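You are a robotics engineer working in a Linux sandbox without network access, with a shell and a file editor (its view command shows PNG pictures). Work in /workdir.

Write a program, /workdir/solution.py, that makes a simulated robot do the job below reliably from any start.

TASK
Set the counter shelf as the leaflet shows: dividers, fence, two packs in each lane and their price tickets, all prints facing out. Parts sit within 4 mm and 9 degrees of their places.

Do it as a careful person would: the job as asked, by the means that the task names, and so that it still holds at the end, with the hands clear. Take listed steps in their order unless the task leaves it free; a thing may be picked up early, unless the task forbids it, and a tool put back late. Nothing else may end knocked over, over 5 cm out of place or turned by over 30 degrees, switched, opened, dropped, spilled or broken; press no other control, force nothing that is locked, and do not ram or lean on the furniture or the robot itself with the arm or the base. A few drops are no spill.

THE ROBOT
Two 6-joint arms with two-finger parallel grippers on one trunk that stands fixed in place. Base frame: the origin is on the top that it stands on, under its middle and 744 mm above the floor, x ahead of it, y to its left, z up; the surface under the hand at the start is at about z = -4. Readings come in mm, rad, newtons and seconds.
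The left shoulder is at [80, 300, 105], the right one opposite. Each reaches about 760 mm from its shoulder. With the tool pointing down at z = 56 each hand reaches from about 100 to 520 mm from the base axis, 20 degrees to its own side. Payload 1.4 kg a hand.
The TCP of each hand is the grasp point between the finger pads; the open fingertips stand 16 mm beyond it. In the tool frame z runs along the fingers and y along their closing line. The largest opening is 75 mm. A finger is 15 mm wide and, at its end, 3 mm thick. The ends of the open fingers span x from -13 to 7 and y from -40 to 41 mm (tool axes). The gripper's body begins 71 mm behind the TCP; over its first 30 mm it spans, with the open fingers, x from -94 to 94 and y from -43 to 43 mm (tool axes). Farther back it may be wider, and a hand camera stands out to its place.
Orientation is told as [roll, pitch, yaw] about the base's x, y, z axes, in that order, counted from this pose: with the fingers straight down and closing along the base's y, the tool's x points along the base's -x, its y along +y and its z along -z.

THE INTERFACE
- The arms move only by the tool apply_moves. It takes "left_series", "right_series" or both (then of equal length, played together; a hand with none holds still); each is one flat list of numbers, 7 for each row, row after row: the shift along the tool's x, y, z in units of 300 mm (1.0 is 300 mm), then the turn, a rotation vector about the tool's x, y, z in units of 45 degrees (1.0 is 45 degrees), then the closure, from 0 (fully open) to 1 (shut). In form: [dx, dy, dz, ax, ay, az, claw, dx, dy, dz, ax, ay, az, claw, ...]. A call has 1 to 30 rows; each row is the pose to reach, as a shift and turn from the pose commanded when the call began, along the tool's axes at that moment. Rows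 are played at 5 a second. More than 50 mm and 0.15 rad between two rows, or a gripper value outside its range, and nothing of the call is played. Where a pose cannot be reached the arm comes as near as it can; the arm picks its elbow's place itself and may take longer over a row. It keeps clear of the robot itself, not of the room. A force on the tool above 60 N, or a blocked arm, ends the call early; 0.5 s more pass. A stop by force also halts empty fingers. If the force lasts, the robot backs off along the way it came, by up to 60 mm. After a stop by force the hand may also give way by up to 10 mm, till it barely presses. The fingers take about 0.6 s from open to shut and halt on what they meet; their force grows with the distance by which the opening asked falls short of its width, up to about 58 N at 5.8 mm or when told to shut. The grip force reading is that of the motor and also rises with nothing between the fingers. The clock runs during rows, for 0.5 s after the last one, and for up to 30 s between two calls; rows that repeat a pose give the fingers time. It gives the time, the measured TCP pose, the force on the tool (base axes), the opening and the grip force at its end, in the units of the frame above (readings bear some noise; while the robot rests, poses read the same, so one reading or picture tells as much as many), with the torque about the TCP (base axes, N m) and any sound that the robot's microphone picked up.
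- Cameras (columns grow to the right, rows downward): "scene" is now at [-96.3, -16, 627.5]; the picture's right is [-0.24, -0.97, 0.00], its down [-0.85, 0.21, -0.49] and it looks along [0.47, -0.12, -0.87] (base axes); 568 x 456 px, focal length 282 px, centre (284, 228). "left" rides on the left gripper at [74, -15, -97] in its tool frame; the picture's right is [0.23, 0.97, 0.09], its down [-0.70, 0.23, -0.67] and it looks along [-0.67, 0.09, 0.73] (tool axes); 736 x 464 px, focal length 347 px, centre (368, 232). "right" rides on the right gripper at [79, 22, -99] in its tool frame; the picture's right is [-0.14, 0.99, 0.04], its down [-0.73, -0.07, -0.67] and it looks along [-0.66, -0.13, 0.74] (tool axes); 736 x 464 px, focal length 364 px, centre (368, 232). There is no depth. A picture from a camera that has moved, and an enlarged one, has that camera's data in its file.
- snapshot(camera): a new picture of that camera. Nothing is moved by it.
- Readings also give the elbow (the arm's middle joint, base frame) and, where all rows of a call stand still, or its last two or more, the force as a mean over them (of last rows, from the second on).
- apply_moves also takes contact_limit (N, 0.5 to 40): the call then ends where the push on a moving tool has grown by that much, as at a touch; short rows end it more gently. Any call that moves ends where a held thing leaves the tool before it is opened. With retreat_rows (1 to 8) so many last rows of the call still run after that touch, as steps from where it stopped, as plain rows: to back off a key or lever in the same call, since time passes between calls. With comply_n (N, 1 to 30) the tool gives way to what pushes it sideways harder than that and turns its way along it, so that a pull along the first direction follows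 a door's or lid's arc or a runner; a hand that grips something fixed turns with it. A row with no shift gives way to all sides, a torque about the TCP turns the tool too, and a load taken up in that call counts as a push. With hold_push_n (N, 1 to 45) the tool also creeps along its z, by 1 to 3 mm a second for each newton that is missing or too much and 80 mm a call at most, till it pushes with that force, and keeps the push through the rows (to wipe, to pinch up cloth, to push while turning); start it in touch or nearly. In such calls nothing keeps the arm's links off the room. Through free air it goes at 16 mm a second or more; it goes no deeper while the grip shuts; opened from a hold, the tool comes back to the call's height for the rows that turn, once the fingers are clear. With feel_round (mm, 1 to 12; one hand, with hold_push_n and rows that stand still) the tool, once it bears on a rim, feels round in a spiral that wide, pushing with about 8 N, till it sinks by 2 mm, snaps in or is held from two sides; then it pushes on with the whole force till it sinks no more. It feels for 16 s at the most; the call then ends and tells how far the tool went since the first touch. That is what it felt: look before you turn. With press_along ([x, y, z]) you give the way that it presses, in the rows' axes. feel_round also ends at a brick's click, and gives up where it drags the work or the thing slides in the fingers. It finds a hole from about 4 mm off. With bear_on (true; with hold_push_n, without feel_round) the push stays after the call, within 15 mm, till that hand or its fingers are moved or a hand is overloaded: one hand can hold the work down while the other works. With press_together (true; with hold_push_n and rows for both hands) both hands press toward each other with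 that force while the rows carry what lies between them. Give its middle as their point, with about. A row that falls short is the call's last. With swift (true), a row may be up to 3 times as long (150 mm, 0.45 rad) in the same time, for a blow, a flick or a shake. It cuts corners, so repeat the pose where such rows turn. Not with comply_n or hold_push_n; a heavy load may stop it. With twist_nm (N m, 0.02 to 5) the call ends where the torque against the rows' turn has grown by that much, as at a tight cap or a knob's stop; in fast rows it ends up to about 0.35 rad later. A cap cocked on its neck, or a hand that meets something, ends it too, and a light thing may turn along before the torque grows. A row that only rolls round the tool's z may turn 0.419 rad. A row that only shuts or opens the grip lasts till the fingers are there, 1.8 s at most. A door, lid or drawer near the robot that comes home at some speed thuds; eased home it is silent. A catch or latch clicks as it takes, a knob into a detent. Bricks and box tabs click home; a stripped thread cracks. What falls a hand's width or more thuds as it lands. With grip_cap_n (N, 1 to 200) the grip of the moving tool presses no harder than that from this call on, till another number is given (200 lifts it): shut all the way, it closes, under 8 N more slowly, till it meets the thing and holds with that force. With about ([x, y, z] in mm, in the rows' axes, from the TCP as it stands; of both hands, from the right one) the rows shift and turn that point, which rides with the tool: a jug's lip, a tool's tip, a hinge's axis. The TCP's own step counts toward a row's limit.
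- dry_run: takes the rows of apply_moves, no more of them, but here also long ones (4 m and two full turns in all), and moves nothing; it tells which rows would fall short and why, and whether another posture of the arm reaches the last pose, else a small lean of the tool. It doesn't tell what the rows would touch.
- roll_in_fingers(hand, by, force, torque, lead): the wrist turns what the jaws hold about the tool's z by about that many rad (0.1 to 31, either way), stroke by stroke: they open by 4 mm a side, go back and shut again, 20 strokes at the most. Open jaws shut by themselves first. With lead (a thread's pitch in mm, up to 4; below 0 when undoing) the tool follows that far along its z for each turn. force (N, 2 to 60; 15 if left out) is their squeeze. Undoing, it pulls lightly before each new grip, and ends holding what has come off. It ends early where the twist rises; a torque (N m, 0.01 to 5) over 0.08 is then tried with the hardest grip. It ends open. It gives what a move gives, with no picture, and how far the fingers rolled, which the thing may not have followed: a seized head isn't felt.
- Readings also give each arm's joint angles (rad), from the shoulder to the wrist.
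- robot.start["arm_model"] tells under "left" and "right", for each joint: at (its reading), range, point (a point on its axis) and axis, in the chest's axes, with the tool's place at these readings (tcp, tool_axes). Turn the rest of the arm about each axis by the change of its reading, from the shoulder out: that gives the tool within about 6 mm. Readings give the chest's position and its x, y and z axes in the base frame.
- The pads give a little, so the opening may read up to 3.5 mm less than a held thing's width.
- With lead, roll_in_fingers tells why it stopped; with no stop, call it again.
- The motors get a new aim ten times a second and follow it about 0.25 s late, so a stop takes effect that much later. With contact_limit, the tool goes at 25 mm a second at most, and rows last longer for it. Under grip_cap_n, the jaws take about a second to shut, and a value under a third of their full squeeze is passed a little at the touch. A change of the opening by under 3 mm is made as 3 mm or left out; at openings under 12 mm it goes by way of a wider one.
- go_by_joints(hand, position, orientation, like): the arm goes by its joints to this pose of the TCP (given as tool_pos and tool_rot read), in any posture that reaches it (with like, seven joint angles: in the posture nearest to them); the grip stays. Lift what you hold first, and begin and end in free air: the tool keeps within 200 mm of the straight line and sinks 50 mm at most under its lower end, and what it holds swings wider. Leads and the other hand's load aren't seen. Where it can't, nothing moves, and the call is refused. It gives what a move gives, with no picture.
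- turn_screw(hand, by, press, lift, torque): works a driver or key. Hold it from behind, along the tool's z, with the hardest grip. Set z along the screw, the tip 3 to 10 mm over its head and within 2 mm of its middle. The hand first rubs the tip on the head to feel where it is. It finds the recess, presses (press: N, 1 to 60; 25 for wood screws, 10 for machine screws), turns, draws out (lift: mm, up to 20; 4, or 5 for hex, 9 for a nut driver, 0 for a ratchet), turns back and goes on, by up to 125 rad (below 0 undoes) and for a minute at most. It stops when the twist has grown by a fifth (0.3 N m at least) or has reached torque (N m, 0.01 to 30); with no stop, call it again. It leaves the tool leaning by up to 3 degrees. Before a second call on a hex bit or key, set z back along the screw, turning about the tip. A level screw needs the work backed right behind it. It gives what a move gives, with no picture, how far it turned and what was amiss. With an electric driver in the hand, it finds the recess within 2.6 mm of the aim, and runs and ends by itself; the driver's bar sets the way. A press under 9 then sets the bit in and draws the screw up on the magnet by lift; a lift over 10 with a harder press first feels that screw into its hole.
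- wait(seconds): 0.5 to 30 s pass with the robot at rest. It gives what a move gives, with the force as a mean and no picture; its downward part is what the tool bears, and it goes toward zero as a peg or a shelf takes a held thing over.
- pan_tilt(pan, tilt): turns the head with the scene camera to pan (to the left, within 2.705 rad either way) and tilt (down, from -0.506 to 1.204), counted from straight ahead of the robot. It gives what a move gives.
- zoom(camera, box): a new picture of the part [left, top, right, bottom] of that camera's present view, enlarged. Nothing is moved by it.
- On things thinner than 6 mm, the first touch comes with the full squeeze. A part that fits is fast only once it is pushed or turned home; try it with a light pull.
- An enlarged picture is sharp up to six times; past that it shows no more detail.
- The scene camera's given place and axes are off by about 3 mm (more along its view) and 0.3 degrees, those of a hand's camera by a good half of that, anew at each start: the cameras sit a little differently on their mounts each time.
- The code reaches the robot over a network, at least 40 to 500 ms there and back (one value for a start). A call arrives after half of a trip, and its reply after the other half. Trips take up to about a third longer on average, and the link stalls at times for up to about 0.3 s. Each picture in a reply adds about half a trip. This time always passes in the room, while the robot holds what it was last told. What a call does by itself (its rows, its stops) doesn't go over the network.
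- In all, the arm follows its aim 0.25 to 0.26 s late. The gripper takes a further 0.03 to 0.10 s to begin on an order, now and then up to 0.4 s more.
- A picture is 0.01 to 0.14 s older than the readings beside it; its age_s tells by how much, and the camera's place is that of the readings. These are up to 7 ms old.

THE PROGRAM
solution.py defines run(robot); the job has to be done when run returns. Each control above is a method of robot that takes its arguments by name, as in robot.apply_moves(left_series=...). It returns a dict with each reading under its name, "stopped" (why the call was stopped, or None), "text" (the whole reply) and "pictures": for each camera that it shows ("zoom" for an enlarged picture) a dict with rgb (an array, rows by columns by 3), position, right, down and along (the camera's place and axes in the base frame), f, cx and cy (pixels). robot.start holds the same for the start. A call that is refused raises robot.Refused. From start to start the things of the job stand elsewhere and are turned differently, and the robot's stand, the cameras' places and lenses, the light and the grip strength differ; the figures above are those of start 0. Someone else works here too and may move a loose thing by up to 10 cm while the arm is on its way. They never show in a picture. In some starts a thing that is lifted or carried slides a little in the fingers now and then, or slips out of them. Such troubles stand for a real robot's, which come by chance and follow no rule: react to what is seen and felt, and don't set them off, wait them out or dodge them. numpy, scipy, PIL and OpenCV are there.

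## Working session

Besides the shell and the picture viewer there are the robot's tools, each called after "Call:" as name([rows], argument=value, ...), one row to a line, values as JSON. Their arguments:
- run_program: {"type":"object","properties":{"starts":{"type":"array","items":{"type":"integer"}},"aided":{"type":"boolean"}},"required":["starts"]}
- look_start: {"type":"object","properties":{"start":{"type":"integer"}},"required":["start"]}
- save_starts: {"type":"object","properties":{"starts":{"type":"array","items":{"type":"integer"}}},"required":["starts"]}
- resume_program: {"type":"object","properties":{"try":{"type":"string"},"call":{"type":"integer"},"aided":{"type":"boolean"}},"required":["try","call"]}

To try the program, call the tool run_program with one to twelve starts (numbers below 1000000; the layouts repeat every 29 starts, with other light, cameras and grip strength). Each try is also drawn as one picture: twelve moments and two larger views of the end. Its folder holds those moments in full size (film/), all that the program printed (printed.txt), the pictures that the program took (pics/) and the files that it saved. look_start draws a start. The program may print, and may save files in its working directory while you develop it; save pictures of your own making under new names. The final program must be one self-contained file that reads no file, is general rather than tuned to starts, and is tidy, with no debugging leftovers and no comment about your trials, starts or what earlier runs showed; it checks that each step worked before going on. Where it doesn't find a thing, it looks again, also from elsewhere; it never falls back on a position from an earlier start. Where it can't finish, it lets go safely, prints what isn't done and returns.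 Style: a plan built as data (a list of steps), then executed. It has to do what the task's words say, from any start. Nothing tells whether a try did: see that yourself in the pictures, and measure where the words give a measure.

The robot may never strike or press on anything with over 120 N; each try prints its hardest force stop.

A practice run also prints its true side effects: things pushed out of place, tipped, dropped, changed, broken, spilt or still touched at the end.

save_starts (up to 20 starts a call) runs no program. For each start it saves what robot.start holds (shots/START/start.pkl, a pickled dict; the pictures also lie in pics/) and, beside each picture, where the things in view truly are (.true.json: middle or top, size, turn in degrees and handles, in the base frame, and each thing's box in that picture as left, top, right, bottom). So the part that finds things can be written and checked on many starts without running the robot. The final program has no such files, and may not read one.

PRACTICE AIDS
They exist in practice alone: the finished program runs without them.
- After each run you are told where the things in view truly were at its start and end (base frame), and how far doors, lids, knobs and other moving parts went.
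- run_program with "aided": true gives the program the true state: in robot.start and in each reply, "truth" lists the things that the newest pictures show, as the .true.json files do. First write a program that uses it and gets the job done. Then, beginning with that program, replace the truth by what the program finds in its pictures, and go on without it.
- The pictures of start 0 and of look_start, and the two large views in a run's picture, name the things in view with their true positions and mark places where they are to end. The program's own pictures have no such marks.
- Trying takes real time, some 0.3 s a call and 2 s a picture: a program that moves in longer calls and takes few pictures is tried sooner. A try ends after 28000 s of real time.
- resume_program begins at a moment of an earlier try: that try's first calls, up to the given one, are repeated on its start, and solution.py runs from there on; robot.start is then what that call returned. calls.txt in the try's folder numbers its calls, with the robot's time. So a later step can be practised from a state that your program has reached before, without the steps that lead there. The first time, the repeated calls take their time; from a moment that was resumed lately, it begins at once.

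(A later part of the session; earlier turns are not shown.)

```bash
cd /workdir && cat src/30_vision.py src/40_survey.py
```

```text
# ---------------------------------------------------------------------------
# Pictures, and fitting shapes to their edges
# ---------------------------------------------------------------------------

DIRECTIONS = 12


def camera_pose(picture):
    axes = np.column_stack([picture["right"], picture["down"], picture["along"]])
    return pose(picture["position"], Rotation.from_matrix(axes).as_matrix())


class View:
    """A picture with its camera, and the parts of the robot that stand in its way."""

    def __init__(self, picture, at=None, blockers=Boxes()):
        self.at = camera_pose(picture) if at is None else at
        self.rgb = np.ascontiguousarray(picture["rgb"], dtype=np.uint8)
        self.f = float(picture["f"])
        self.centre = np.array([picture["cx"], picture["cy"]]) - 0.5
        self.size = np.array(self.rgb.shape[1::-1])
        self.blockers = blockers
        self.white = np.full(3, 150.0)

    @property
    def eye(self):
        return self.at[:3, 3]

    def move_to(self, at):
        self.at, self.blockers = at, self.blockers.placed(at @ inverse(self.at))

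    def local(self, points):
        return (points - self.eye) @ self.at[:3, :3]

    def pixels(self, points):
        local = self.local(np.asarray(points, float))
        return self.centre + self.f * local[..., :2] / np.maximum(local[..., 2:], 1.0)

    def shows(self, points, border=0):
        pixels = self.pixels(points)
        inside = np.all((pixels >= border) & (pixels <= self.size - 1 - border), axis=-1)
        return inside & (self.local(points)[..., 2] > 20)

    def sees(self, points, blockers=Boxes(), border=0):
        return self.shows(points, border) & ~(self.blockers + blockers).hide(self.eye, points).any(axis=1)

    def flow(self, points):
        """How each point's pixel changes as the point moves: N x 2 x 3."""
        local = self.local(points)
        axes = self.at[:3, :3].T
        slope = (local[:, :2] / local[:, 2:])[:, :, None]
        return (axes[None, :2] - slope * axes[2]) * (self.f / local[:, 2])[:, None, None]

    def rays(self, pixels):
        flat = (np.asarray(pixels, float) - self.centre) / self.f
        return np.concatenate([flat, np.ones_like(flat[..., :1])], axis=-1) @ self.at[:3, :3].T

    def at_height(self, pixels, z):
        rays = self.rays(pixels)
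        return self.eye + rays * (z - self.eye[2]) / rays[..., 2:]

    def sample(self, pixels):
        """The picture's colours at a 2-d array of pixel places."""
        return cv2.remap(self.rgb, pixels.astype(np.float32), None, cv2.INTER_LINEAR,
                         borderMode=cv2.BORDER_REPLICATE).astype(np.float32)

    def balance(self, points):
        """Take the colour seen at most of these points as white."""
        if len(points) > 20:
            self.white = np.median(self.sample(self.pixels(points)[None])[0], axis=0) + 1

    def tint(self, points):
        """Hue (degrees, -60 to 300), saturation and brightness at these points."""
        if not len(points):
            return np.zeros((3, 0))
        pixels = self.pixels(points).reshape(len(points), -1, 2)
        rgb = sum(self.sample(pixels + 0.5 * corner[1:]) for corner in SIGNS[:4]) / (4 * self.white)
        hue, saturation, brightness = cv2.split(cv2.cvtColor(rgb.astype(np.float32), cv2.COLOR_RGB2HSV))
        return np.reshape([(hue + 60) % 360 - 60, saturation, brightness], (3, *points.shape[:-1]))

    @cached_property
    def edge_maps(self):
        """For each edge direction, each pixel's distance (quarter pixels) from an edge that runs so."""
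        xx = yy = xy = 0
        for channel in cv2.split(self.rgb):
            smooth = np.log(cv2.GaussianBlur(channel.astype(np.float32), (0, 0), 1.0) + 25)
            dx, dy = cv2.Sobel(smooth, cv2.CV_32F, 1, 0), cv2.Sobel(smooth, cv2.CV_32F, 0, 1)
            xx, yy, xy = xx + dx * dx, yy + dy * dy, xy + dx * dy
        angle, strength = 0.5 * np.arctan2(2 * xy, xx - yy), np.sqrt((xx + yy) / 3) * 1000
        floor = max(60.0, 2.2 * float(np.median(strength[::3, ::3])))
        rows, columns = np.nonzero(cv2.Canny((strength * np.cos(angle)).astype(np.int16),
                                             (strength * np.sin(angle)).astype(np.int16),
                                             floor, 1.5 * floor, L2gradient=True))
        maps = np.ones((DIRECTIONS, *angle.shape), np.uint8)
        for k, layer in enumerate(maps):
            layer[rows, columns] = np.cos(2 * (angle[rows, columns] - k * math.pi / DIRECTIONS)) < 0.8
            layer[:] = np.minimum(4 * cv2.distanceTransform(layer, cv2.DIST_L2, 3).clip(0, 64) + 0.5, 255)
        return maps

    def nearness(self, pixels, tangents, reach):
        """How near (0 to 1) each pixel is to an edge along its tangent; 0 outside the picture."""
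        kind = np.rint(np.arctan2(tangents[..., 0], -tangents[..., 1]) * DIRECTIONS / math.pi).astype(int)
        index = np.rint(pixels).astype(int)
        column, row = np.clip(index[..., 0], 0, self.size[0] - 1), np.clip(index[..., 1], 0, self.size[1] - 1)
        near = np.maximum(0.0, 1 - (self.edge_maps[kind % DIRECTIONS, row, column] / (4.0 * reach)) ** 2)
        return near * (column == index[..., 0]) * (row == index[..., 1])

    def edge_offsets(self, points, directions, bright, reach):
        """Across each edge point: the normal, and the offset and clarity of the nearest clear edge."""
        flow = self.flow(points)
        tangents = unit(np.einsum("nij,nj->ni", flow, directions))
        normals = tangents[:, ::-1] * [1, -1]
        side = np.sign(np.einsum("ni,nij,nj->n", normals, flow, bright))
        steps = np.arange(-2 * math.ceil(reach) - 4, 2 * math.ceil(reach) + 5) / 2
        line = self.pixels(points)[:, None] + normals[:, None] * steps[:, None]
        profile = sum(self.sample(line + tangents[:, None] * along) for along in (-2, -1, 0, 1, 2)) / 5
        slope = ndimage.gaussian_filter1d(profile, 1.4, axis=1, order=1, mode="nearest") * 2
        slope /= profile.mean(axis=(1, 2), keepdims=True) + 25
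        strength = np.where(side[:, None] == 0, np.sqrt((slope ** 2).mean(axis=2)),
                            slope.mean(axis=2) * side[:, None])
        middle, before, after = strength[:, 3:-3], strength[:, 2:-4], strength[:, 4:-2]
        peak = (middle > before) & (middle >= after) & (middle > 0.008)
        merit = peak * middle / (np.abs(middle) + 0.03) * np.exp(-(steps[3:-3] / reach) ** 2)
        rows, best = np.arange(len(points)), merit.argmax(axis=1)
        a, b, c = before[rows, best], middle[rows, best], after[rows, best]
        offsets = steps[3:-3][best] + 0.25 * (a - c) / np.minimum(a - 2 * b + c, -1e-9)
        found = merit[rows, best] > 0
        clarity = found * b * b / (b * b + 0.018 ** 2)
        return np.einsum("ni,nij->nj", normals, flow), offsets * found, clarity


def freedom(shift=(0, 0, 0), turn=(0, 0, 0), size=0.0, axes=np.eye(3)):
    """The expected errors of a pose, as columns of (shift, turn, growth)."""
    columns = np.zeros((7, 7))
    columns[:3, :3], columns[3:6, 3:6], columns[6, 6] = axes * shift, axes * turn, size
    return columns[:, columns.any(axis=0)]


def point_motion(points, pivot):
    """How points move with a shift, a turn and a growth about the pivot: N x 3 x 7."""
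    arm = points - pivot
    out = np.zeros((len(points), 3, 7))
    out[:, :, :3] = np.eye(3)
    out[:, :, 3:6] = np.cross(np.eye(3), arm[:, None]).transpose(0, 2, 1)
    out[:, :, 6] = arm
    return out


class Fit:
    """The pose of a shape that best explains the edges in some views.

    It may differ from the guess by a mix of the columns of `loose`, about `pivot`.
    """

    def __init__(self, views, shape, guess, scale, loose, pivot=None, blockers=Boxes()):
        self.views, self.shape, self.blockers = views, shape, blockers
        self.guess, self.guessed_scale, self.loose = guess, scale, loose
        self.pivot = guess[:3, 3] if pivot is None else pivot
        self.mix = np.zeros(loose.shape[1])
        self.information = np.zeros((7, 7))
        self.support = self.seen = 0.0

    @property
    def change(self):
        return self.loose @ self.mix

    @property
    def merit(self):
        """The support, less something for how far the fit has strayed."""
        return self.support - (0.002 + 0.3 / max(self.seen, 12)) * self.mix @ self.mix

    @property
    def verdict(self):
        """Whether the views show the shape; None if too little of it is in sight."""
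        return self.support > 0.4 if self.seen >= 25 else None

    @property
    def scale(self):
        return self.guessed_scale * (1 + self.change[6])

    @property
    def at(self):
        change = self.change
        turn = rot_of(change[3:6])
        arm = (1 + change[6]) * turn @ (self.guess[:3, 3] - self.pivot)
        return pose(self.pivot + change[:3] + arm, turn @ self.guess[:3, :3])

    def edges(self, view):
        rows = self.shape.in_sight(view, self.at, self.scale, self.blockers)
        return rows[:, :3], rows[:, 3:6], rows[:, 6:9], rows[:, 14]

    def refine(self, reaches=(4, 3, 2, 2)):
        for reach in reaches:
            table = [np.zeros((0, 10))]
            for view in self.views:
                points, directions, bright, trust = self.edges(view)
                if len(points):
                    across, offsets, clarity = view.edge_offsets(points, directions, bright, reach)
                    slopes = np.einsum("ni,nij->nj", across, point_motion(points, self.pivot + self.change[:3]))
                    table.append(np.column_stack([slopes, offsets, clarity, trust]))
            table = np.vstack(table)
            slopes, (offsets, clarity, trust) = table[:, :7], table[:, 7:].T
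            rates, step = slopes @ self.loose, np.zeros_like(self.mix)
            for width in (0.6 * reach, 0.4 * reach, 0.3 * reach):
                weights = trust * clarity / (1 + ((offsets - rates @ step) / width) ** 2) ** 2
                step = np.linalg.solve(rates.T @ (rates * weights[:, None]) + np.eye(len(step)),
                                       rates.T @ (weights * offsets) - self.mix)
            self.mix = self.mix + step
            self.information = slopes.T @ (slopes * weights[:, None])
            self.seen = len(offsets)
            self.support = float(np.sum(clarity * np.exp(-((offsets - rates @ step) / 1.2) ** 2))) / max(self.seen, 12)
        return self

    def search(self, tries=1500, rivals=3):
        """Find the pose from far off: breed random mixes on the edge maps, and refine the best."""
        random = np.random.default_rng(0)
        parts = []
        for view in self.views:
            points, directions, _, trust = self.edges(view)
            some = random.permutation(len(points))[:240 // len(self.views)]
            if len(some):
                flow = view.flow(points[some])
                rate = (flow @ point_motion(points[some], self.pivot) @ self.loose).reshape(2 * len(some), -1)
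                parts.append((view, view.pixels(points[some]), np.einsum("nij,nj->ni", flow, directions[some]),
                              rate, np.sqrt(trust[some])))
        if not parts:
            return self
        rates, total = np.vstack([part[3] for part in parts]), sum(part[4].sum() for part in parts)
        gains, ways = np.linalg.eigh(rates.T @ rates * 2 / len(rates))
        gains = np.sqrt(np.maximum(gains, 1e-9))
        mixes = random.normal(size=(tries, len(gains))) * 1.2
        mixes[0] = 0
        reach = max(4.0, 0.35 * gains.max())
        while True:
            merit = sum(view.nearness(pixels + (mixes @ rate.T).reshape(len(mixes), -1, 2), tangents, reach) @ weights
                        for view, pixels, tangents, rate, weights in parts) / total
            mixes = mixes[np.argsort(0.002 * (mixes ** 2).sum(axis=1) - merit)]
            done = reach <= 2.5
            mixes = mixes[apart(mixes @ ways * gains, 3.0 if done else 0.6 * reach, rivals if done else 16)]
            if done:
                break
            brood = random.normal(size=(tries // 32, *mixes.shape)) * np.minimum(0.35 * reach / gains, 0.6) @ ways.T
            mixes = np.vstack([mixes, *(mixes + brood)])
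            reach = max(2.5, 0.7 * reach)
        start, results = self.mix, []
        for mix in mixes:
            self.mix = start + mix
            self.refine((3, 2))
            results.append((self.merit, self.mix))
        self.mix = max(results, key=lambda result: result[0])[1]
        return self.refine((2, 2))


def apart(points, distance, count):
    """The numbers of the first points that keep this distance from those before them."""
    left, chosen = np.arange(len(points)), []
    while len(left) and len(chosen) < count:
        chosen.append(left[0])
        left = left[np.linalg.norm(points[left] - points[left[0]], axis=1) > distance]
    return chosen


# ---------------------------------------------------------------------------
# Telling things in a picture
# ---------------------------------------------------------------------------
# The world's frame is the scene camera's, scaled so that the table lies at TABLE.
# Each arm finds out through its own camera how that frame lies to its joints.

TABLE = -4.0
CELL = 2.0
GRID = np.stack(np.meshgrid(np.arange(-160, 800, CELL), np.arange(-1040, 840, CELL), indexing="ij"), axis=-1)
# Lowest hue, highest hue and least saturation.
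HUES = {"red": (-18, 15.5, 0.45), "orange": (15.5, 35.5, 0.5), "yellow": (35.5, 62, 0.5),
        "blue": (198, 236, 0.38), "green": (95, 175, 0.33)}
# Strips of a face (start, end, width; in half sizes) that are printed on the front and plain on the back.
PRINTED_STRIPS = {"pack": [((-0.6, z), (0.6, z), (0, 0.14)) for z in (0.72, -0.07)],
                  "ticket": [((-0.6, z), (0.6, z), (0, 0.15)) for z in (0.65, 0.5)]}


def level(z, every=1):
    """The grid's points at this height."""
    return np.insert(GRID[::every, ::every], 2, z, axis=-1)


def has_colour(tint, colour, slack=0.0):
    low, high, saturation = HUES[colour]
    return (tint[0] > low - slack) & (tint[0] < high + slack) & (tint[1] > saturation - 0.015 * slack) & (tint[2] > 0.1)


def paint(view, thing, at, blockers, slack=0.0):
    """How well (0 to 1) the view shows the part's colour at this pose, and the hue that it has there."""
    low = {"pack": -0.85, "fence": -0.2}.get(thing.kind, 0.7)
    lattice = itertools.product(np.linspace(-0.88, 0.88, 12), (-0.8, 0, 0.8) if thing.kind == "pack" else (0,),
                                np.linspace(low, 0.95, 5))
    points = apply(at, np.array(list(lattice)) * thing.half)
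    tint = view.tint(points[view.sees(points, blockers)])
    if thing.kind == "divider":
        return np.sum((tint[1] < 0.22 + 0.015 * slack) & (tint[2] > 0.3)) / max(tint.shape[1], 12), 0.0
    hues = tint[0, has_colour(tint, thing.colour or "green", slack + 4 * (thing.kind == "pack"))]
    return min(1.0, 2 * len(hues) / max(tint.shape[1], 12)), float(np.median(hues)) if len(hues) else 0.0


def front_evidence(view, thing, at, blockers):
    """Above 0 if the part's front is where this pose has it, below 0 if its back is there."""
    eye = apply(inverse(at), view.eye)
    side, pixels_per_mm = np.sign(eye[1]), view.f * abs(eye[1]) / (eye @ eye)
    ink = 0.0
    for start, end, width in PRINTED_STRIPS[thing.kind]:
        strip = np.linspace(start, end, 40) + np.linspace((0, 0), width, 4)[:, None]
        points = apply(at, np.insert(strip, 1, side, axis=-1) * thing.half)
        if abs(unit(eye)[1]) > 0.2 and view.sees(points.reshape(-1, 3), blockers.grown(1.0)).all():
            rgb = view.sample(view.pixels(points))
            detail = np.std(rgb - ndimage.gaussian_filter1d(rgb, 4, axis=1)) / (rgb.mean() + 10)
            ink += np.clip(math.log(detail / 0.035 + 1e-3), -1, 1)
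    return float(-side * min(pixels_per_mm, 2.0) * ink)


def shadow(body, z, eye=UP * 1e6):
    """The cells of the level z that the eye has in line with these boxes."""
    mask = np.zeros(GRID.shape[:2], np.uint8)
    for corners in body.corners():
        rays = corners - eye
        cells = (eye + rays * (z - eye[2]) / np.minimum(rays[:, 2:], -10.0))[:, :2] - GRID[0, 0]
        cv2.fillConvexPoly(mask, cv2.convexHull(np.rint(cells[:, ::-1] / CELL).astype(np.int32)), 1)
    return mask > 0


def sweep(view, rows, top, z, mask, count, period=math.pi):
    """The likeliest places and turns at height z of a body with these edge rows, its points `top` on the mask."""
    middle, size = top.mean(axis=0), np.ptp(top[:, :2], axis=0) / 2
    fill = np.ones((2 * int(size.min() / CELL / 2) + 3,) * 2)
    cells = np.argwhere(cv2.morphologyEx(mask.astype(np.uint8), cv2.MORPH_CLOSE, fill))
    rows = rows[np.random.default_rng(0).permutation(len(rows))[:120]]
    padded = np.pad(mask, 80)
    places = (cells + 80) @ (padded.shape[1], 1)
    found = []
    for yaw in np.arange(0, period, 2.5 / size.max()):
        turn = rot_z(yaw)
        steps = np.rint(((top - middle) @ turn.T)[:, :2] / CELL).astype(int) @ (padded.shape[1], 1)
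        cover = padded.ravel()[places[:, None] + steps].mean(axis=1)
        spots = np.insert(GRID[0, 0] + CELL * cells[cover > 0.55] - (turn @ middle)[:2], 2, z, axis=1)
        cover = cover[cover > 0.55]
        for some, kept in ((rows[:36], 150), (rows, 60)):
            points = spots[:, None] + some[:, :3] @ turn.T
            pixels = view.pixels(points)
            merit = cover * view.nearness(pixels, view.pixels(points + some[:, 3:6] @ turn.T) - pixels, 3.5).mean(axis=1)
            best = np.argsort(-merit)[:kept]
            spots, cover, merit = spots[best], cover[best], merit[best]
        found.append(np.column_stack([spots, np.full(len(spots), yaw), merit]))
    found = np.vstack(found)
    found = found[np.argsort(-found[:, 4])]
    phase = found[:, 3] * 2 * math.pi / period
    marks = np.column_stack([found[:, :2], 0.4 * size.max() * np.cos(phase), 0.4 * size.max() * np.sin(phase)])
    return [pose(each[:3], rot_z(each[3])) for each in found[apart(marks, 10.0, count)]]


def best_fit(view, shape, guesses, loose):
    """The best of the fits from these poses and scales, searched once more from where it ended."""
    fit = max((Fit([view], shape, at, scale, loose).search(700, 2) for at, scale in guesses),
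              key=lambda each: each.support, default=None)
    return fit and Fit([view], shape, fit.at, fit.scale, 0.4 * loose).search(700, 2)


def find_shelf(view, shelf, scales):
    """The fit of the shelf, found by the green band of its header."""
    guesses = []
    for scale in scales:
        points = level(TABLE + (SHELF_TOP - 2) * scale)
        mask = ndimage.binary_dilation(has_colour(view.tint(points), "green") & view.shows(points))
        top = np.array([(x, 66.8, SHELF_TOP) for x in np.linspace(-135, 135, 16)]) * scale
        guesses += [(at, scale) for at in sweep(view, shelf.shape.lines(scale), top, TABLE, mask, 3, 2 * math.pi)]
    fit = best_fit(view, shelf.shape, guesses, freedom((4, 4, 0), (0, 0, 0.02), 0.02 * (len(scales) > 1)))
    return fit if fit and fit.support > 0.6 else None


def find_leaflet(view, overview, shelf):
    """The leaflet behind the shelf, and the lanes' colours from left to right as its fourth picture has them."""
    leaflet, upright = Thing("leaflet"), rot_z(-math.pi / 2) @ rot_x(-LEAFLET_LEAN)
    fits = []
    for x, y in itertools.product((130, 180, 230), range(-210, 211, 70)):
        rough = Fit([overview], leaflet.shape, pose(shelf.at[:3, 3] + (x, y, 1), upright), 1.0,
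                    freedom((25, 30, 0), (0, 0, 0.13), 0.04), blockers=shelf.body()).search(700, 2)
        fits.append(Fit([view], leaflet.shape, rough.at, rough.scale, freedom((5, 5, 0), (0, 0, 0.015), 0.015),
                        blockers=shelf.body()).search(700, 2))
    patches = np.array([[(x + a, 0, z + b) for a in range(-5, 6) for b in range(-4, 5)]
                        for x, z in ((127, 214), (145.5, 213), (164, 209), (183, 207))])
    for fit in sorted(fits, key=lambda each: (0.5 - each.support) * each.seen):
        hues, saturations, _ = np.median(view.tint(apply(fit.at, fit.scale * patches)), axis=2)
        if fit.support > 0.6 and saturations.min() > 0.15 and np.diff(np.sort(hues)).min() > 8:
            leaflet.at, leaflet.scale = fit.at, fit.scale
            return leaflet, [COLOURS[rank] for rank in np.argsort(np.argsort(hues))]
    return None, None


def find_walls(view, leaflet, blockers):
    """Walls along the table's far and right edges: the clearest long lines behind and beside the leaflet."""
    best = (0.0,)
    for yaw in yaw_of(leaflet.at) + np.arange(-0.16, 0.161, 0.01):
        frame, merit, edges = pose(leaflet.at[:3, 3], rot_z(yaw)), 0.0, []
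        for axis, across, along in ((0, np.arange(380, 800, 4), np.arange(-500, 100, 15)),
                                    (1, np.arange(60, 400, 4), np.arange(-600, 550, 15))):
            flat = np.stack(np.meshgrid(across, along, indexing="ij")[::1 - 2 * axis], axis=-1)
            points = apply(frame, np.insert(flat, 2, 0, axis=-1))
            seen = view.sees(points.reshape(-1, 3), blockers).reshape(flat.shape[:2])
            shade = np.log(view.sample(view.pixels(points)) + 10)
            steps = np.minimum(np.linalg.norm(shade[3:] - shade[:-3], axis=2), 0.2) * (seen[3:] & seen[:-3])
            merit += steps.mean(axis=1).max()
            edges.append(across[steps.mean(axis=1).argmax()] + 6)
        best = max(best, (merit, *edges, frame), key=lambda each: each[0])
    _, right, far, frame = best
    return boxes([(right, right + 500), (-2000, 2000), (-100, 1500)],
                 [(-2000, 2000), (far, far + 500), (-100, 1500)]).placed(frame)


def find_parts(view, thing, foot, known, region):
    """The merits, hues and poses of parts like this one that stand at the height `foot` in this region."""
    half, blockers = thing.half, bodies(known)
    z = foot + 2 * half[2]
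    points = level(z)
    tint = view.tint(points)
    rows = thing.shape.lines(thing.scale)
    if thing.kind == "divider":
        mask = (tint[1] < 0.2) & (tint[2] > 0.7) & (tint[2] > ndimage.uniform_filter(tint[2], 7) + 0.04)
    else:
        mask = has_colour(tint, thing.colour or "green", 4 * (thing.kind == "pack"))
        mask &= tint[2] > 0.45 * (thing.kind == "ticket")
    mask &= view.shows(points) & region
    if thing.kind == "pack":
        taller = blockers[blockers.corners()[:, :, 2].max(axis=1) > z + 20]
        mask |= shadow(taller, z, view.eye) & ndimage.maximum_filter(ndimage.minimum_filter(mask, 3), 11)
    else:
        bulky = [other for other in known if other.kind not in ("divider", "fence", "ticket")]
        mask = ndimage.binary_dilation(mask)
        mask &= (thing.kind == "fence") | ~shadow(bodies(bulky).grown(2) + view.blockers, z, view.eye)
        rows = rows[rows[:, 2] > -0.2 * half[2]]
    top = np.array([(x, y, 0) for x in np.sin(np.linspace(-1.3, 1.3, 10)) for y in (-1, 1)]) * (half - 3).clip(0)
    loose, out = freedom((3, 3, 0.5), (0, 0, 2 / half[0])), []
    for at in sweep(view, rows, top, foot + half[2], mask & ~shadow(blockers.grown(3), z), 24):
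        fit = Fit([view], thing.shape, at, thing.scale, loose, blockers=blockers).refine((4, 3, 3))
        if fit.support * paint(view, thing, fit.at, blockers)[0] > 0.3:
            fit = max(fit, Fit([view], thing.shape, fit.at, thing.scale, 2 * loose, blockers=blockers).search(320, 2),
                      key=lambda each: each.support)
            share, hue = paint(view, thing, fit.at, blockers)
            out.append((fit.support * share * min(1.0, 0.55 + fit.seen / len(thing.shape.lines(1))), hue, fit.at))
    return out
```

```bash
cd /workdir && cat src/60_plan.py; cat dev/par.sh dev/mkd.sh dev/w1.py dev/p2.py dev/lg.sh dev/sum.py dev/m.py dev/ed.py
```

```text
# ---------------------------------------------------------------------------
# Choosing grips and routes
# ---------------------------------------------------------------------------

PARKED = np.array([0, -0.6, 1.5, -0.2, 0, 0])
STRETCHED = np.array([0, 0.2, 0.8, -0.2, 0, 0])
READY = np.array([0, -0.45, 1.5, 1.2, 0, 0])
FINGERTIP = np.array([0.0, 0.0, 15.0])
# How deep the fingertips go down a part's faces, and how far off its middle.
GRIP_DEPTHS = {"pack": (22, 16), "divider": (20, 15), "fence": (16,), "ticket": (15, 12)}
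GRIP_OFFSETS = {"pack": (0, 9), "divider": (0, 14, 28), "fence": (15, 34), "ticket": (0, 10)}
# How much wider than the part the open fingers stand, at the least and at the most.
LEAST_PLAY, MOST_PLAY = 7.0, 18.0
# How high over its seat a part is clear of what guides it there.
ENTRY_HEIGHT = {"pack": 53.0, "divider": 35.0, "fence": 21.0, "ticket": 16.0}


@dataclass(eq=False)
class Grip:
    tool: np.ndarray  # the tool's pose in the part's frame
    width: float
    depth: float
    cost: float


def grips_on(part):
    half, out = part.half, []
    for closing, flip, tilt, offset, depth in itertools.product(
            (0, 1) if part.kind == "pack" else (1,), (-1, 1), np.radians((0, -12, 12, -24, 24, -36, 36, -46, 46)),
            {side * offset for offset in GRIP_OFFSETS[part.kind] for side in (-1, 1)}, GRIP_DEPTHS[part.kind]):
        y, along = flip * np.eye(3)[closing], np.eye(3)[1 - closing]
        z = along * math.sin(tilt) - UP * math.cos(tilt)
        tip = along * (offset + 7 * math.sin(tilt)) + UP * (half[2] - depth)
        out.append(Grip(pose(tip - FINGERTIP[2] * z, np.column_stack([np.cross(y, z), y, z])), 2 * half[closing], depth,
                        1.5 * tilt ** 2 + abs(offset) / 30 + (GRIP_DEPTHS[part.kind][0] - depth) / 8))
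    return out


class Site:
    """A pose in which a part rests, with the shifts to its entry and to where it hovers clear of its neighbours."""

    def __init__(self, world, part, at):
        self.at, self.seat = at, world.seat_of(at)
        self.slotted = self.seat is not None and part.kind != "pack"
        self.foot = np.array([*at[:2, 3], part.body(at).corners()[..., 2].min()])
        self.entry = UP * (17.0 if self.seat is None else ENTRY_HEIGHT[part.kind]) * part.scale
        ways = np.array([(aside * math.cos(turn), aside * math.sin(turn), up) for up in (8, 22, 40)
                         for aside in (0, 12, 24) for turn in np.arange(8) * math.pi / 4 + yaw_of(at)])
        others = bodies(world.known, [part]) + world.clutter + POLE.grown(8) + joined(map(stand_body, HANDS))
        start, half, end = (part.body([shifted(at, self.entry + share * way) for way in ways]).clearance(others, 18)
                            for share in (0, 0.5, 1))
        merit = end + 3 * np.minimum(half - start, 0) - 0.12 * ways[:, 2] - 0.25 * np.hypot(*ways[:, :2].T)
        self.hover = self.entry + ways[merit.argmax()]

    def postures(self, arm, grip, margin):
        """The postures at rest, with the fingers clear of the part, at the entry and hovering; or None."""
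        tool, out = self.at @ grip.tool, []
        for shift, pivot in ((0 * UP, self.foot), (UP * (grip.depth + 20), apply(tool, FINGERTIP)),
                             (self.entry, self.foot), (self.hover, self.foot)):
            out.append(arm.reach_leaning(shifted(tool, shift), pivot + shift, shift[2] / 260, margin))
            if out[-1] is None:
                return None
        return np.array(out)


class Room:
    """The room that one arm has among the things, the walls and the rest of the robot."""

    def __init__(self, world, arm, but=()):
        self.arm, other = arm, HANDS[arm.hand == "left"]
        self.things = bodies(world.known, but)
        self.fixed = self.things + world.clutter + world.walls + boxes([(-150, 1000), (-1500, 1500), (-60, TABLE)])
        self.robot = POLE.grown(13) + stand_body(other) + arm_body(other, PARKED)

    def gaps(self, postures, opening, load=Boxes()):
        """For each posture, by how much the load, the fingers, the hand, the links and the robot itself are clear."""
        arm, count = self.arm, len(postures)
        gripper, fingers = gripper_body(opening, arm.mount[:3, 3]), 2 * len(FINGER)
        near = (gripper + load).placed([arm.tool(q) for q in postures]).clearance(self.fixed, 60).reshape(count, -1)
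        links = arm_body(arm.hand, [q + arm.bend(q, arm.errors) for q in postures]).placed(pose(arm.errors[8:11]))
        links = links.clearance(self.fixed + self.robot, 70).reshape(count, -1)
        own = []
        for q, row in zip(postures, near):
            joints, _, tool = chain(arm.hand, q)
            rest = stand_body(arm.hand) + arm_body(arm.hand, q)[:4] + self.robot
            body, camera, held = np.split((gripper + load).placed(tool).clearance(rest, 40), [len(gripper) - 2, len(gripper)])
            row[len(gripper):] = np.minimum(row[len(gripper):], held + 5)
            own.append(min(body.min() - 16, camera.min() - 4, (joints[4] - arm.base) @ rot_z(q[0])[:, 0] - 45))
        return np.column_stack([near[:, len(gripper):].min(axis=1, initial=60), near[:, :fingers].min(axis=1),
                                near[:, fingers:len(gripper)].min(axis=1) - 3, links[:, 2:].min(axis=1) - 15, own])

    def site_cost(self, part, grip, site):
        """How awkward it is to have the part at this site in this grip; infinite if it can't be done."""
        postures = site.postures(self.arm, grip, 0.05)
        if postures is None:
            return math.inf
        gaps = self.gaps(postures, grip.width + LEAST_PLAY, part.body(inverse(grip.tool)))
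        gaps[:3, 0] = 60
        least = gaps.min(axis=0)
        if least.min() < 0:
            return math.inf
        outline = apply(site.at, part.shape.rows[::12, :3] * part.scale) + site.entry
        hidden = self.things.hide(self.arm.camera(postures[2])[:3, 3], outline).any(axis=1).mean()
        to_limits = np.minimum(postures[0] - Q_LOW, Q_HIGH - postures[0])
        tight = np.concatenate([1 - least / (10, 5, 14, 40, 20), 1 - to_limits / 0.25]).clip(0)
        stretch = np.linalg.norm(site.at[:2, 3] - self.arm.base[:2]) - 330
        return float(2 * tight @ tight + 2 * hidden + (stretch / 250) ** 2)

    def exits(self, q):
        """The posture itself, and postures in which the tool has risen from there."""
        tool = self.arm.tool(q)
        shifts = [tool[:3, :3] @ aside * (1, 1, 0) + UP * up for up in (45, 110)
                  for aside in ((0, 0, 0), (40, 0, 0), (-40, 0, 0), (0, 40, 0), (0, -40, 0))]
        risen = [self.arm.reach_leaning(shifted(tool, shift), tool[:3, 3] + shift, 0.6) for shift in shifts]
        swung = [q - by * np.array(joints) for by in (0.25, 0.5) for joints in ((0, 1, 0, 0, 0, 0), (0, 0, 1.4, 0, 0, 0))]
        return [q, *(each for each in risen + swung if each is not None and np.all(each > Q_LOW + 0.05))]

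    def route(self, start, goal, opening, load=Boxes(), margin=24.0):
        """Postures that lead from start to goal clear of everything, or None. Near its ends the way may be narrow."""
        margins = (margin,) * 4 + (6,)
        ends = self.gaps([start, goal], opening, load)

        @cache
        def clear(a, b, share):
            path = np.linspace(a, b, 2 + int(way_length([a, b]) / 25))
            for some in (path[first::4] for first in (2, 0, 1, 3) if first < len(path)):
                wanted = np.minimum(*(gaps + 0.06 * (np.abs(some - end) @ LEVERS)[:, None]
                                      for gaps, end in zip(ends, (start, goal)))).clip(max=margins)
                if np.any(self.gaps(some, opening, load) < wanted - (1 - share) * np.maximum(wanted, 6)):
                    return False
            return True

        ways = []
        for a, b in itertools.product(self.exits(start), self.exits(goal)):
            ways += [[start, a, *(np.r_[end[0], via[1:5], end[5]] for via in vias for end in (a, b)), b, goal]
                     for vias in ((), (READY,), (PARKED,))]
        for share, way in itertools.product((0.85, 0.45), sorted(ways, key=way_length)):
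            legs = [(tuple(a), tuple(b)) for a, b in zip(way, way[1:])]
            if all(clear(*leg, share) for leg in (legs[0], legs[-1], *legs[1:-1])):
                return way
        return None


@dataclass(eq=False)
class Move:
    """A part to be taken in a grip at one site and left at another. A part that is held has no source."""
    arm: Arm
    part: Thing
    grip: Grip
    source: Site
    target: Site
    cost: float

    def has_routes(self, world):
        arm, grip = self.arm, self.grip
        take, put = (site.postures(arm, grip, 0.05) if site else [arm.q] * 4 for site in (self.source, self.target))
        return (Room(world, arm, [self.part]).route(take[3], put[3], grip.width, self.part.body(inverse(grip.tool)))
                and Room(world, arm).route(arm.q, take[1], grip.width + LEAST_PLAY))


def best_of_each_sort(options):
    """Of (cost, room, grip, site), the cheapest for each arm, site and rough turn of the tool."""
    sorts = {}
    for option in sorted(options, key=lambda each: each[0]):
        cost, room, grip, site = option
        if cost < math.inf:
            sorts.setdefault((room, site, *np.sign(grip.tool[:3, 1:3].round(2)).ravel()), option)
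    return list(sorts.values())


def relay_moves(world, part, takes, puts):
    """Moves to a free spot of the table, from where a hand can take the part as its place needs it."""
    takes, puts, guesses = best_of_each_sort(takes), best_of_each_sort(puts), []

    def rough(option, at):
        cost, room, grip, _ = option
        q = room.arm.reach(at @ grip.tool, 0.2)
        stretch = np.linalg.norm(at[:2, 3] - room.arm.base[:2]) - 330
        return math.inf if q is None else cost + grip.cost + (stretch / 250) ** 2 + 0.1 * q[5] ** 2

    for at, space in world.free_poses(part) if takes and puts else ():
        pair = [min(((rough(option, at), option) for option in options), key=lambda each: each[0])
                for options in (takes, puts)]
        guesses.append((pair[0][0] + pair[1][0] + 12 / space, at, pair[0][1], pair[1][1]))
    moves = []
    for guess, at, take, put in sorted(guesses, key=lambda each: each[0])[:60]:
        if guess < math.inf and len(moves) < 8:
            site = Site(world, part, at)
            cost = guess + sum(room.site_cost(part, grip, site) for _, room, grip, _ in (take, put))
            if cost < math.inf:
                moves.append(Move(take[1].arm, part, take[2], take[3], site, cost + (1.5 if part.kind == "pack" else 5)))
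    return moves


def choose_move(world, arms, parts, seat, begun=None):
    """The best move that brings one of these parts to its seat in the shelf, or to a spot on the way there.

    With a move that is begun, the part stays in its grip.
    """
    moves, options = [], []
    for part in parts:
        targets = [Site(world, part, world.shelf.at @ seat @ turn) for turn in part.likenesses]
        holds = list(itertools.product([Room(world, arm, [part]) for arm in arms], grips_on(part)))
        if begun:
            takes = [(0.0, Room(world, begun.arm), begun.grip, None)]
        else:
            source = Site(world, part, part.at)
            takes = [(room.site_cost(part, grip, source), room, grip, source) for room, grip in holds]
        moves += [Move(room.arm, part, grip, source, target, cost + grip.cost + room.site_cost(part, grip, target))
                  for cost, room, grip, source in takes if cost < math.inf for target in targets]
        options.append((part, takes, list(itertools.product(holds, targets))))

    def best(moves):
        moves = sorted(moves, key=lambda each: each.cost)[:6]
        return next((move for move in moves if move.cost < math.inf and move.has_routes(world)), None)

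    direct = best(moves)
    if direct and (begun or direct.cost < 3.5):
        return direct
    relay = best([move for part, takes, puts in options for move in relay_moves(
        world, part, takes, [(room.site_cost(part, grip, site), room, grip, site) for (room, grip), site in puts])])
    return min(filter(None, (direct, relay)), key=lambda each: each.cost, default=None)
#!/bin/bash
export OMP_NUM_THREADS=1 OPENBLAS_NUM_THREADS=1; cd /workdir; python dev/$1.py $(seq 0 14) >/tmp/a 2>&1 & python dev/$1.py $(seq 15 28) >/tmp/b 2>&1; wait; cat /tmp/a /tmp/b
#!/bin/bash
cd /workdir; cat src/*.py exp/dbg.py > solution.py; echo "D.limit=${1:-99}" >> solution.py; python -c "import solution"
from s3 import *
for s in map(int,sys.argv[1:]):
    W=World(); t0=time.time()
    for n in 'AB':
        v=sview(s,n)
        if v is None or not W.missing: break
        W.take_in_fixtures(v,v.whole); W.take_in_parts(v)
    v=sview(s); TT=tthings(v,s); d=(W.shelf.at-TT[0].at)[:3,3]; o=''
    for p in W.parts:
        if p.at is None: o+=f' MISS({p})'; continue
        tr=[t for t in TT if (t.kind,t.colour)==(p.kind,p.colour)]
        if not tr: continue
        t=min(tr,key=lambda t:np.linalg.norm((t.at-p.at)[:2,3]+d[:2])); e=np.linalg.norm((t.at-p.at)[:2,3]+d[:2]); a=math.degrees(wrap(yaw_of(t.at)-yaw_of(p.at)))
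        if e>9 or 5<abs(a)<175: o+=f' OFF({p} {e:.0f} {a:.0f})'
        elif p.colour and abs(a)>90 and p.front>0: o+=f' FLIP({p} {p.front:.2f})'
    print(s,n,round(time.time()-t0),'nosign'*(W.sign.at is None),len(W.clutter),o,flush=True)
    pickle.dump(W,open(f'dev/cache/w{s}.pkl','wb'))
from p1 import *
def why(r,p,G,site):
    best=[]
    for g in G:
        Q=site.postures(r.arm,g,.05)
        if Q is None: continue
        gp=r.gaps(Q,g.width+LEAST_PLAY,p.body(inverse(g.tool))); gp[:3,0]=60; best.append((gp.min(),gp.min(0).round().astype(int),gp.argmin(0)))
    b=max(best,key=lambda e:e[0],default=None)
    return '-' if b is None else f'ok{sum(e[0]>0 for e in best)}' if b[0]>3 else f'{b[1]}{b[2]}'
for s in map(int,sys.argv[1:]):
    W,arms=setup(s); t0=time.time(); N=0
    for st in build_plan(W.lanes):
        P=[p for p in W.parts if (p.kind,p.colour)==(st.kind,st.colour) and p.seat is None]
        for n in range(3):
            m=choose_move(W,arms,P,st.seat(P[0]))
            if m is None or n==2:
                p=P[0]; G=grips_on(p); R=[Room(W,a,[p]) for a in arms]
                print(s,p,n,p.at[:2,3].round(),'take',[why(r,p,G,Site(W,p,p.at)) for r in R],'put',[why(r,p,G,Site(W,p,W.shelf.at@st.seat(p),True)) for r in R],len(W.free_poses(p)))
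                break
            p=m.part; N+=1; p.at=m.target.at
            for a in arms: a.q=PARKED
            m.arm.q=m.target.postures(m.arm,m.grip,.05)[1]
            if m.target.seat is not None: break
        p.seat=st.seat(p); W.move_shelf(W.shelf.at)
    print(f'[{s}:{N-16} {time.time()-t0:.0f}s]',end=' ')
#!/bin/bash
# lg.sh run c0 c1 [pattern]
awk -v a=$2 -v b=$3 '{n=substr($2,2)+0} n>=a&&n<=b' /workdir/runs/$1/log.txt | grep -E "${4:-.}" | sed -E 's/ +/ /g; s/\[ /[/g' | cut -c1-170
import sys,glob,re,json,numpy as np
for d in sorted(glob.glob('/workdir/runs/'+sys.argv[1]),key=lambda d:(d.split('_')[-2],int(d.split('start')[-1]))):
    L=open(d+'/log.txt').read().splitlines(); o=[]
    J=[np.array([float(v) for v in re.search(r'array\(\[(.*?)\]',l).group(1).split(',')]) for l in L if 'JUDGE' in l and 'array' in l]
    print(d.split('/')[-1],'steps',sum('STEP' in l and 'True' in l for l in L),'relays',sum("'relay'" in l for l in L),'worst',round(max(map(np.linalg.norm,J),default=0),1))
    last=None
    for l in L:
        if re.search('PRINT|STOPPED|SOUND|STEP.*False|Error|EVENT',l):
            t=re.sub(r'^ *\d+ ','',l).replace('PRINT ','').replace('Setback: ','')[:130]; m=t.split(' ',1)[-1]
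            if m==last: o[-1]+=' +'
            else: o.append(t)
            last=m
    if o: print('   '+' | '.join(o[:int(sys.argv[2]) if len(sys.argv)>2 else 14]))
import sys,glob; sys.path.insert(0,'/workdir/dev')
from ld import *
D=glob.glob('/workdir/runs/'+sys.argv[1])[0]; cols=int(sys.argv[2]); sc=float(sys.argv[3]); fs=[]
for n in sys.argv[4:]:
    if '_start' in n: D=glob.glob('/workdir/runs/'+n)[0]
    else: fs+=sorted(glob.glob(f'{D}/f{int(n):03d}*.jpg' if n.isdigit() else f'{D}/{n}'))
ims=[cv2.imread(f) for f in fs]
for i,f in zip(ims,fs): cv2.putText(i,f.split('start')[-1],(4,18),0,.6,(0,0,255),2)
mont(ims,'/workdir/v/a.png',cols,sc,False)
import glob
def F(f): return glob.glob(f'/workdir/src/{f}*')[0] if f[0].isdigit() else '/workdir/'+f
def sub(f,a,b,c=1):
    f=F(f); s=open(f).read(); assert a in s,(f,a); open(f,'w').write(s.replace(a,b,c))
def span(f,a,b,new):
    """replace from a up to (not including) b; b=None: to the end"""
    f=F(f); s=open(f).read(); i=s.index(a); j=len(s) if b is None else s.index(b,i+1); open(f,'w').write(s[:i]+new+s[j:])
```

```bash
cd /workdir && cat dev/s3.py dev/p1.py dev/r1.py dev/r3.py dev/tt.py; ls runs | tail -16; ls runs/025_start1 | head -20; du -sh runs; df -h . | tail -1
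```

```text
from s2 import *
def cropv(v,p,r,n=330):
    u=v.pixels(np.array(p,float)); k=v.f/v.local(np.array(p,float))[2]; z=n/(2*r*k)
    g=np.stack(np.meshgrid(np.arange(n),np.arange(n)),-1); w=View(dict(rgb=v.sample((g-n/2)/z+u),f=v.f*z,cx=0,cy=0),v.at,v.blockers); w.centre=(v.centre-u)*z+n/2; return w
def showfit(v,th,at,B=Boxes(),r=70,im=None,w=None):
    w=w or cropv(v,at[:3,3],r); im=w.rgb.copy() if im is None else im
    R=th.shape.in_sight(v,at,th.scale,B)
    if len(R):
        _,o,c=v.edge_offsets(R[:,:3],R[:,3:6],R[:,6:9],2); g=c*np.exp(-(o/1.2)**2)>.4
        draw(w,R[g,:3],im,(0,255,0)); draw(w,R[~g,:3],im)
    return im
if __name__=='__main__':
  ims=[]
  for s,kind,col,i in [(8,'divider',None,0),(22,'divider',None,1),(22,'ticket','red',0),(24,'ticket','yellow',0),(8,'ticket','yellow',0),(10,'fence',None,0),(22,'fence',None,0),(1,'pack','orange',0),(13,'pack','yellow',0),(0,'pack','blue',0)]:
    v=sview(s); C=find_colours(v); TT=tthings(v,s); sh=TT[0]
    f=Fit([v],sh.shape,sh.at,sh.scale,freedom((5,5,0),(0,0,.02),.01)).search(); D=f.at@inverse(sh.at)
    for t in TT: t.at=D@t.at; t.scale=f.scale
    t=[t for t in TT if (t.kind,t.colour)==(kind,col)][i]
    c=candidates(v,t,TABLE+RACK_FLOOR*f.scale*(kind!='pack'),C,[sh],12)
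    e=min(c,key=lambda e:np.linalg.norm((e[1]-t.at)[:2,3])); print(s,t,(e[1]-t.at)[:3,3],e[0],e[2:],paint(v,t,t.at,C,Boxes()))
    ims.append(showfit(v,t,e[1] if np.linalg.norm((e[1]-t.at)[:2,3])<20 else t.at,r=t.half.max()*1.1+15))
  mont(ims,'v/a.png',5)
from s3 import *
def setup(s):
    W=pickle.load(open(f'dev/cache/w{s}.pkl','rb')); v=sview(s); TT=tthings(v,s); d=(W.shelf.at-TT[0].at)[:3,3]
    for t in TT[1:]:
        P=[p for p in W.parts if (t.kind,t.colour)==(p.kind,p.colour)]
        if not P: continue
        p=min(P,key=lambda p:40 if p.at is None else np.linalg.norm((t.at-p.at)[:2,3]+d[:2]))
        p.at=shifted(t.at,d); p.at[2,3]=TABLE+p.half[2]+6*p.scale*(p.kind!='pack')
    st=pickle.load(open(f'shots/{s}/start.pkl','rb'))
    arms=[Arm(h,inverse(forward(h,qread(st,h)))@camera_pose(st['pictures'][h])) for h in HANDS]
    for a in arms: a.q=PARKED
    return W,arms
if __name__=='__main__':
  for s in map(int,sys.argv[1:]):
    W,arms=setup(s); o=f'{s:2d} {math.degrees(yaw_of(W.shelf.at)):4.0f} '; t0=time.time()
    for st in build_plan(W.lanes):
        P=[p for p in W.parts if (p.kind,p.colour)==(st.kind,st.colour) and p.seat is None]; o+=st.kind[0]
        for n in range(3):
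            m=choose_move(W,arms,P,st.seat(P[0]))
            if m is None: o+='NONE'; p=P[0]; break
            p=m.part; p.at=m.target.at; o+=m.arm.hand[0].upper()
            for a in arms: a.q=PARKED
            m.arm.q=m.target.postures(m.arm,m.grip,.05)[1]
            if m.target.seat is not None: o+=f'{m.cost:.0f}'; break
        o+=' '; p.seat=st.seat(p); W.move_shelf(W.shelf.at)
    print(o,round(time.time()-t0),flush=True)
from lib import *
import json
def pic(f):
    p=json.load(open(f[:-3]+'json')); p['rgb']=cv2.imread(f)[:,:,::-1].copy(); return p
def pics(run): return sorted(glob.glob(f'runs/{run}/pics/*.png'),key=lambda f:int(f.split('/')[-1].split('_')[0]))[3:]
def truth0(run,c=0):
    for l in open(f'runs/{run}/truth.txt'):
        n,j=l.split(' ',1)
        if int(n)>=c: t=json.loads(j); return t['things'] if isinstance(t,dict) else t
def rbody(q): return POLE+joined(stand_body(h)+arm_body(h,q).grown(5)+gripper_body(75,np.array([80,0,-98.])).placed(forward(h,q)).grown(2) for h in HANDS)
def surveys(run):
    F=pics(run); out=[]
    for i,f in enumerate(F):
        if 'scene' in f:
            T=[pic(g) for g in F[i-16:i]]; q=(PARKED,STRETCHED)[len(out)%2]
            out.append((View({**T[0],'rgb':np.vstack([np.hstack([t['rgb'] for t in T[4*r:4*r+4]]) for r in range(4)])},blockers=rbody(q)),View(pic(f),blockers=rbody(q))))
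            yield out[-1]
if __name__=='__main__':
  for s in sys.argv[2:]:
    run=f'{sys.argv[1]}_start{s}'; v,o=next(surveys(run)); W=World(); W.balance(v)
    fit=find_shelf(v,W.shelf,(0.93, 0.97, 1.01, 1.05, 1.09)); t=truth0(run)[0]; ws=(v.eye[2]-TABLE)/(v.eye[2]-t['foot_top_z'][0])
    print(s,fit and (round(fit.support,2),fit.seen,round(fit.scale,3)),'true',round(t['size'][0]/285.6*ws,3),fit and fit.at[:2,3],(np.array(t['centre'][:2])-v.eye[:2])*ws+v.eye[:2])
from r1 import *
KIND={'shelf divider':('divider',None),'front fence':('fence',None),'tape pack':('pack','red'),'crayon box':('pack','yellow'),'chalk box':('pack','blue'),'glue stick pack':('pack','orange'),'counter shelf':('shelf',None)}
def tworld(run,c=0):
    T=truth0(run,c); k=T[0]['size'][0]/285.6; out=[]
    for x in T:
        if x['name'] in KIND and 'centre' in x:
            kind,col=KIND[x['name']]; at=pose(x['centre'],rot_z(math.radians(x['yaw']+90*(kind=='divider'))))
            if kind=='shelf': at[2,3]-=64*k
            out.append(Thing(kind,col,at,k))
    return out
if __name__=='__main__':
 for s in sys.argv[2:]:
    run=f'{sys.argv[1]}_start{s}'; v,o=next(surveys(run)); W=World(); W.balance(v); W.take_in_fixtures(v,o); W.take_in_parts(v)
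    TW=World(); TW.parts=tworld(run)
    tf=Fit([v],TW.scenery(),np.eye(4),1.0,freedom((4,4,6),(.006,)*3),v.eye).search(4000)
    res=[]
    for t in W.known:
        if t.kind in('shelf','pack','leaflet'):
            f=Fit([v],t.shape,t.at,t.scale,freedom((3,3,6),(.03,.03,.03)),blockers=bodies(W.known,[t])).refine((3,2,2,2))
            C=f.loose@np.linalg.inv(np.eye(6)+f.loose.T@f.information@f.loose)@f.loose.T
            res.append((t.kind,f.change[3:5]*1000,np.linalg.inv(C[3:5,3:5]*1e6+np.eye(2)*2)))
    def avg(kinds):
        R=[r for r in res if r[0] in kinds]; return np.linalg.solve(sum(r[2] for r in R),sum(r[2]@r[1] for r in R)) if R else 0
    t=tf.change[3:5]*1000
    print(s,'true tilt',t.round(1),round(tf.support,2),'err: shelf',(avg(['shelf'])-t).round(1),'packs',(avg(['pack'])-t).round(1),'leaf',np.round(avg(['leaflet'])-t,1),'both',(avg(['shelf','pack'])-t).round(1),W.leaflet.scale)
import json,sys,glob,math
import numpy as np
d=glob.glob('/workdir/runs/'+sys.argv[1])[0]; name=sys.argv[2]; a,b=(int(x) for x in sys.argv[3:5]) if len(sys.argv)>3 else (0,9999)
last=None; S=None
for l in open(d+'/truth.txt'):
    n,j=l.split(' ',1); t=json.loads(j); t=t['things'] if isinstance(t,dict) else t
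    for x in t:
        if x['name']=='counter shelf': S=x
    o=[]
    for x in t:
        if name in x['name'] and 'centre' in x:
            y=math.radians(S['yaw']); v=np.array(x['centre'])-S['centre']; c,s=math.cos(y),math.sin(y)
            l=(round(c*v[0]+s*v[1],1),round(-s*v[0]+c*v[1],1),x['centre'][2]-S['foot_top_z'][0])
            o.append((x['centre'],x['yaw'],x['tilt']) if abs(l[0])>150 or abs(l[1])>80 or 'counter' in name else ('sh',*map(float,l),(x['yaw']-S['yaw']+180)%360-180,x['tilt'],x['foot_top_z']))
    if o and o!=last and a<=int(n)<=b: print(n,*[x for x in o if not last or x not in last]); last=o
023_start9
024_start16
024_start22
024_start9
025_start0
025_start1
025_start10
025_start11
025_start14
025_start2
025_start3
025_start4
025_start5
025_start6
025_start7
025_start8
calls.txt
f002loc0.jpg
f003loc0.jpg
f004loc0.jpg
f005loc0.jpg
f006loc0.jpg
f008w0.jpg
f009re0.jpg
f010re0.jpg
f011re0.jpg
f012sh0.jpg
f013ho0.jpg
f013ho1.jpg
f014sh0.jpg
f015ho0.jpg
f015ho1.jpg
f016sh0.jpg
f017ho0.jpg
f017ho1.jpg
f018sh0.jpg
3.2G	runs
/dev/vda        252G  5.4G   76G   7% /
```

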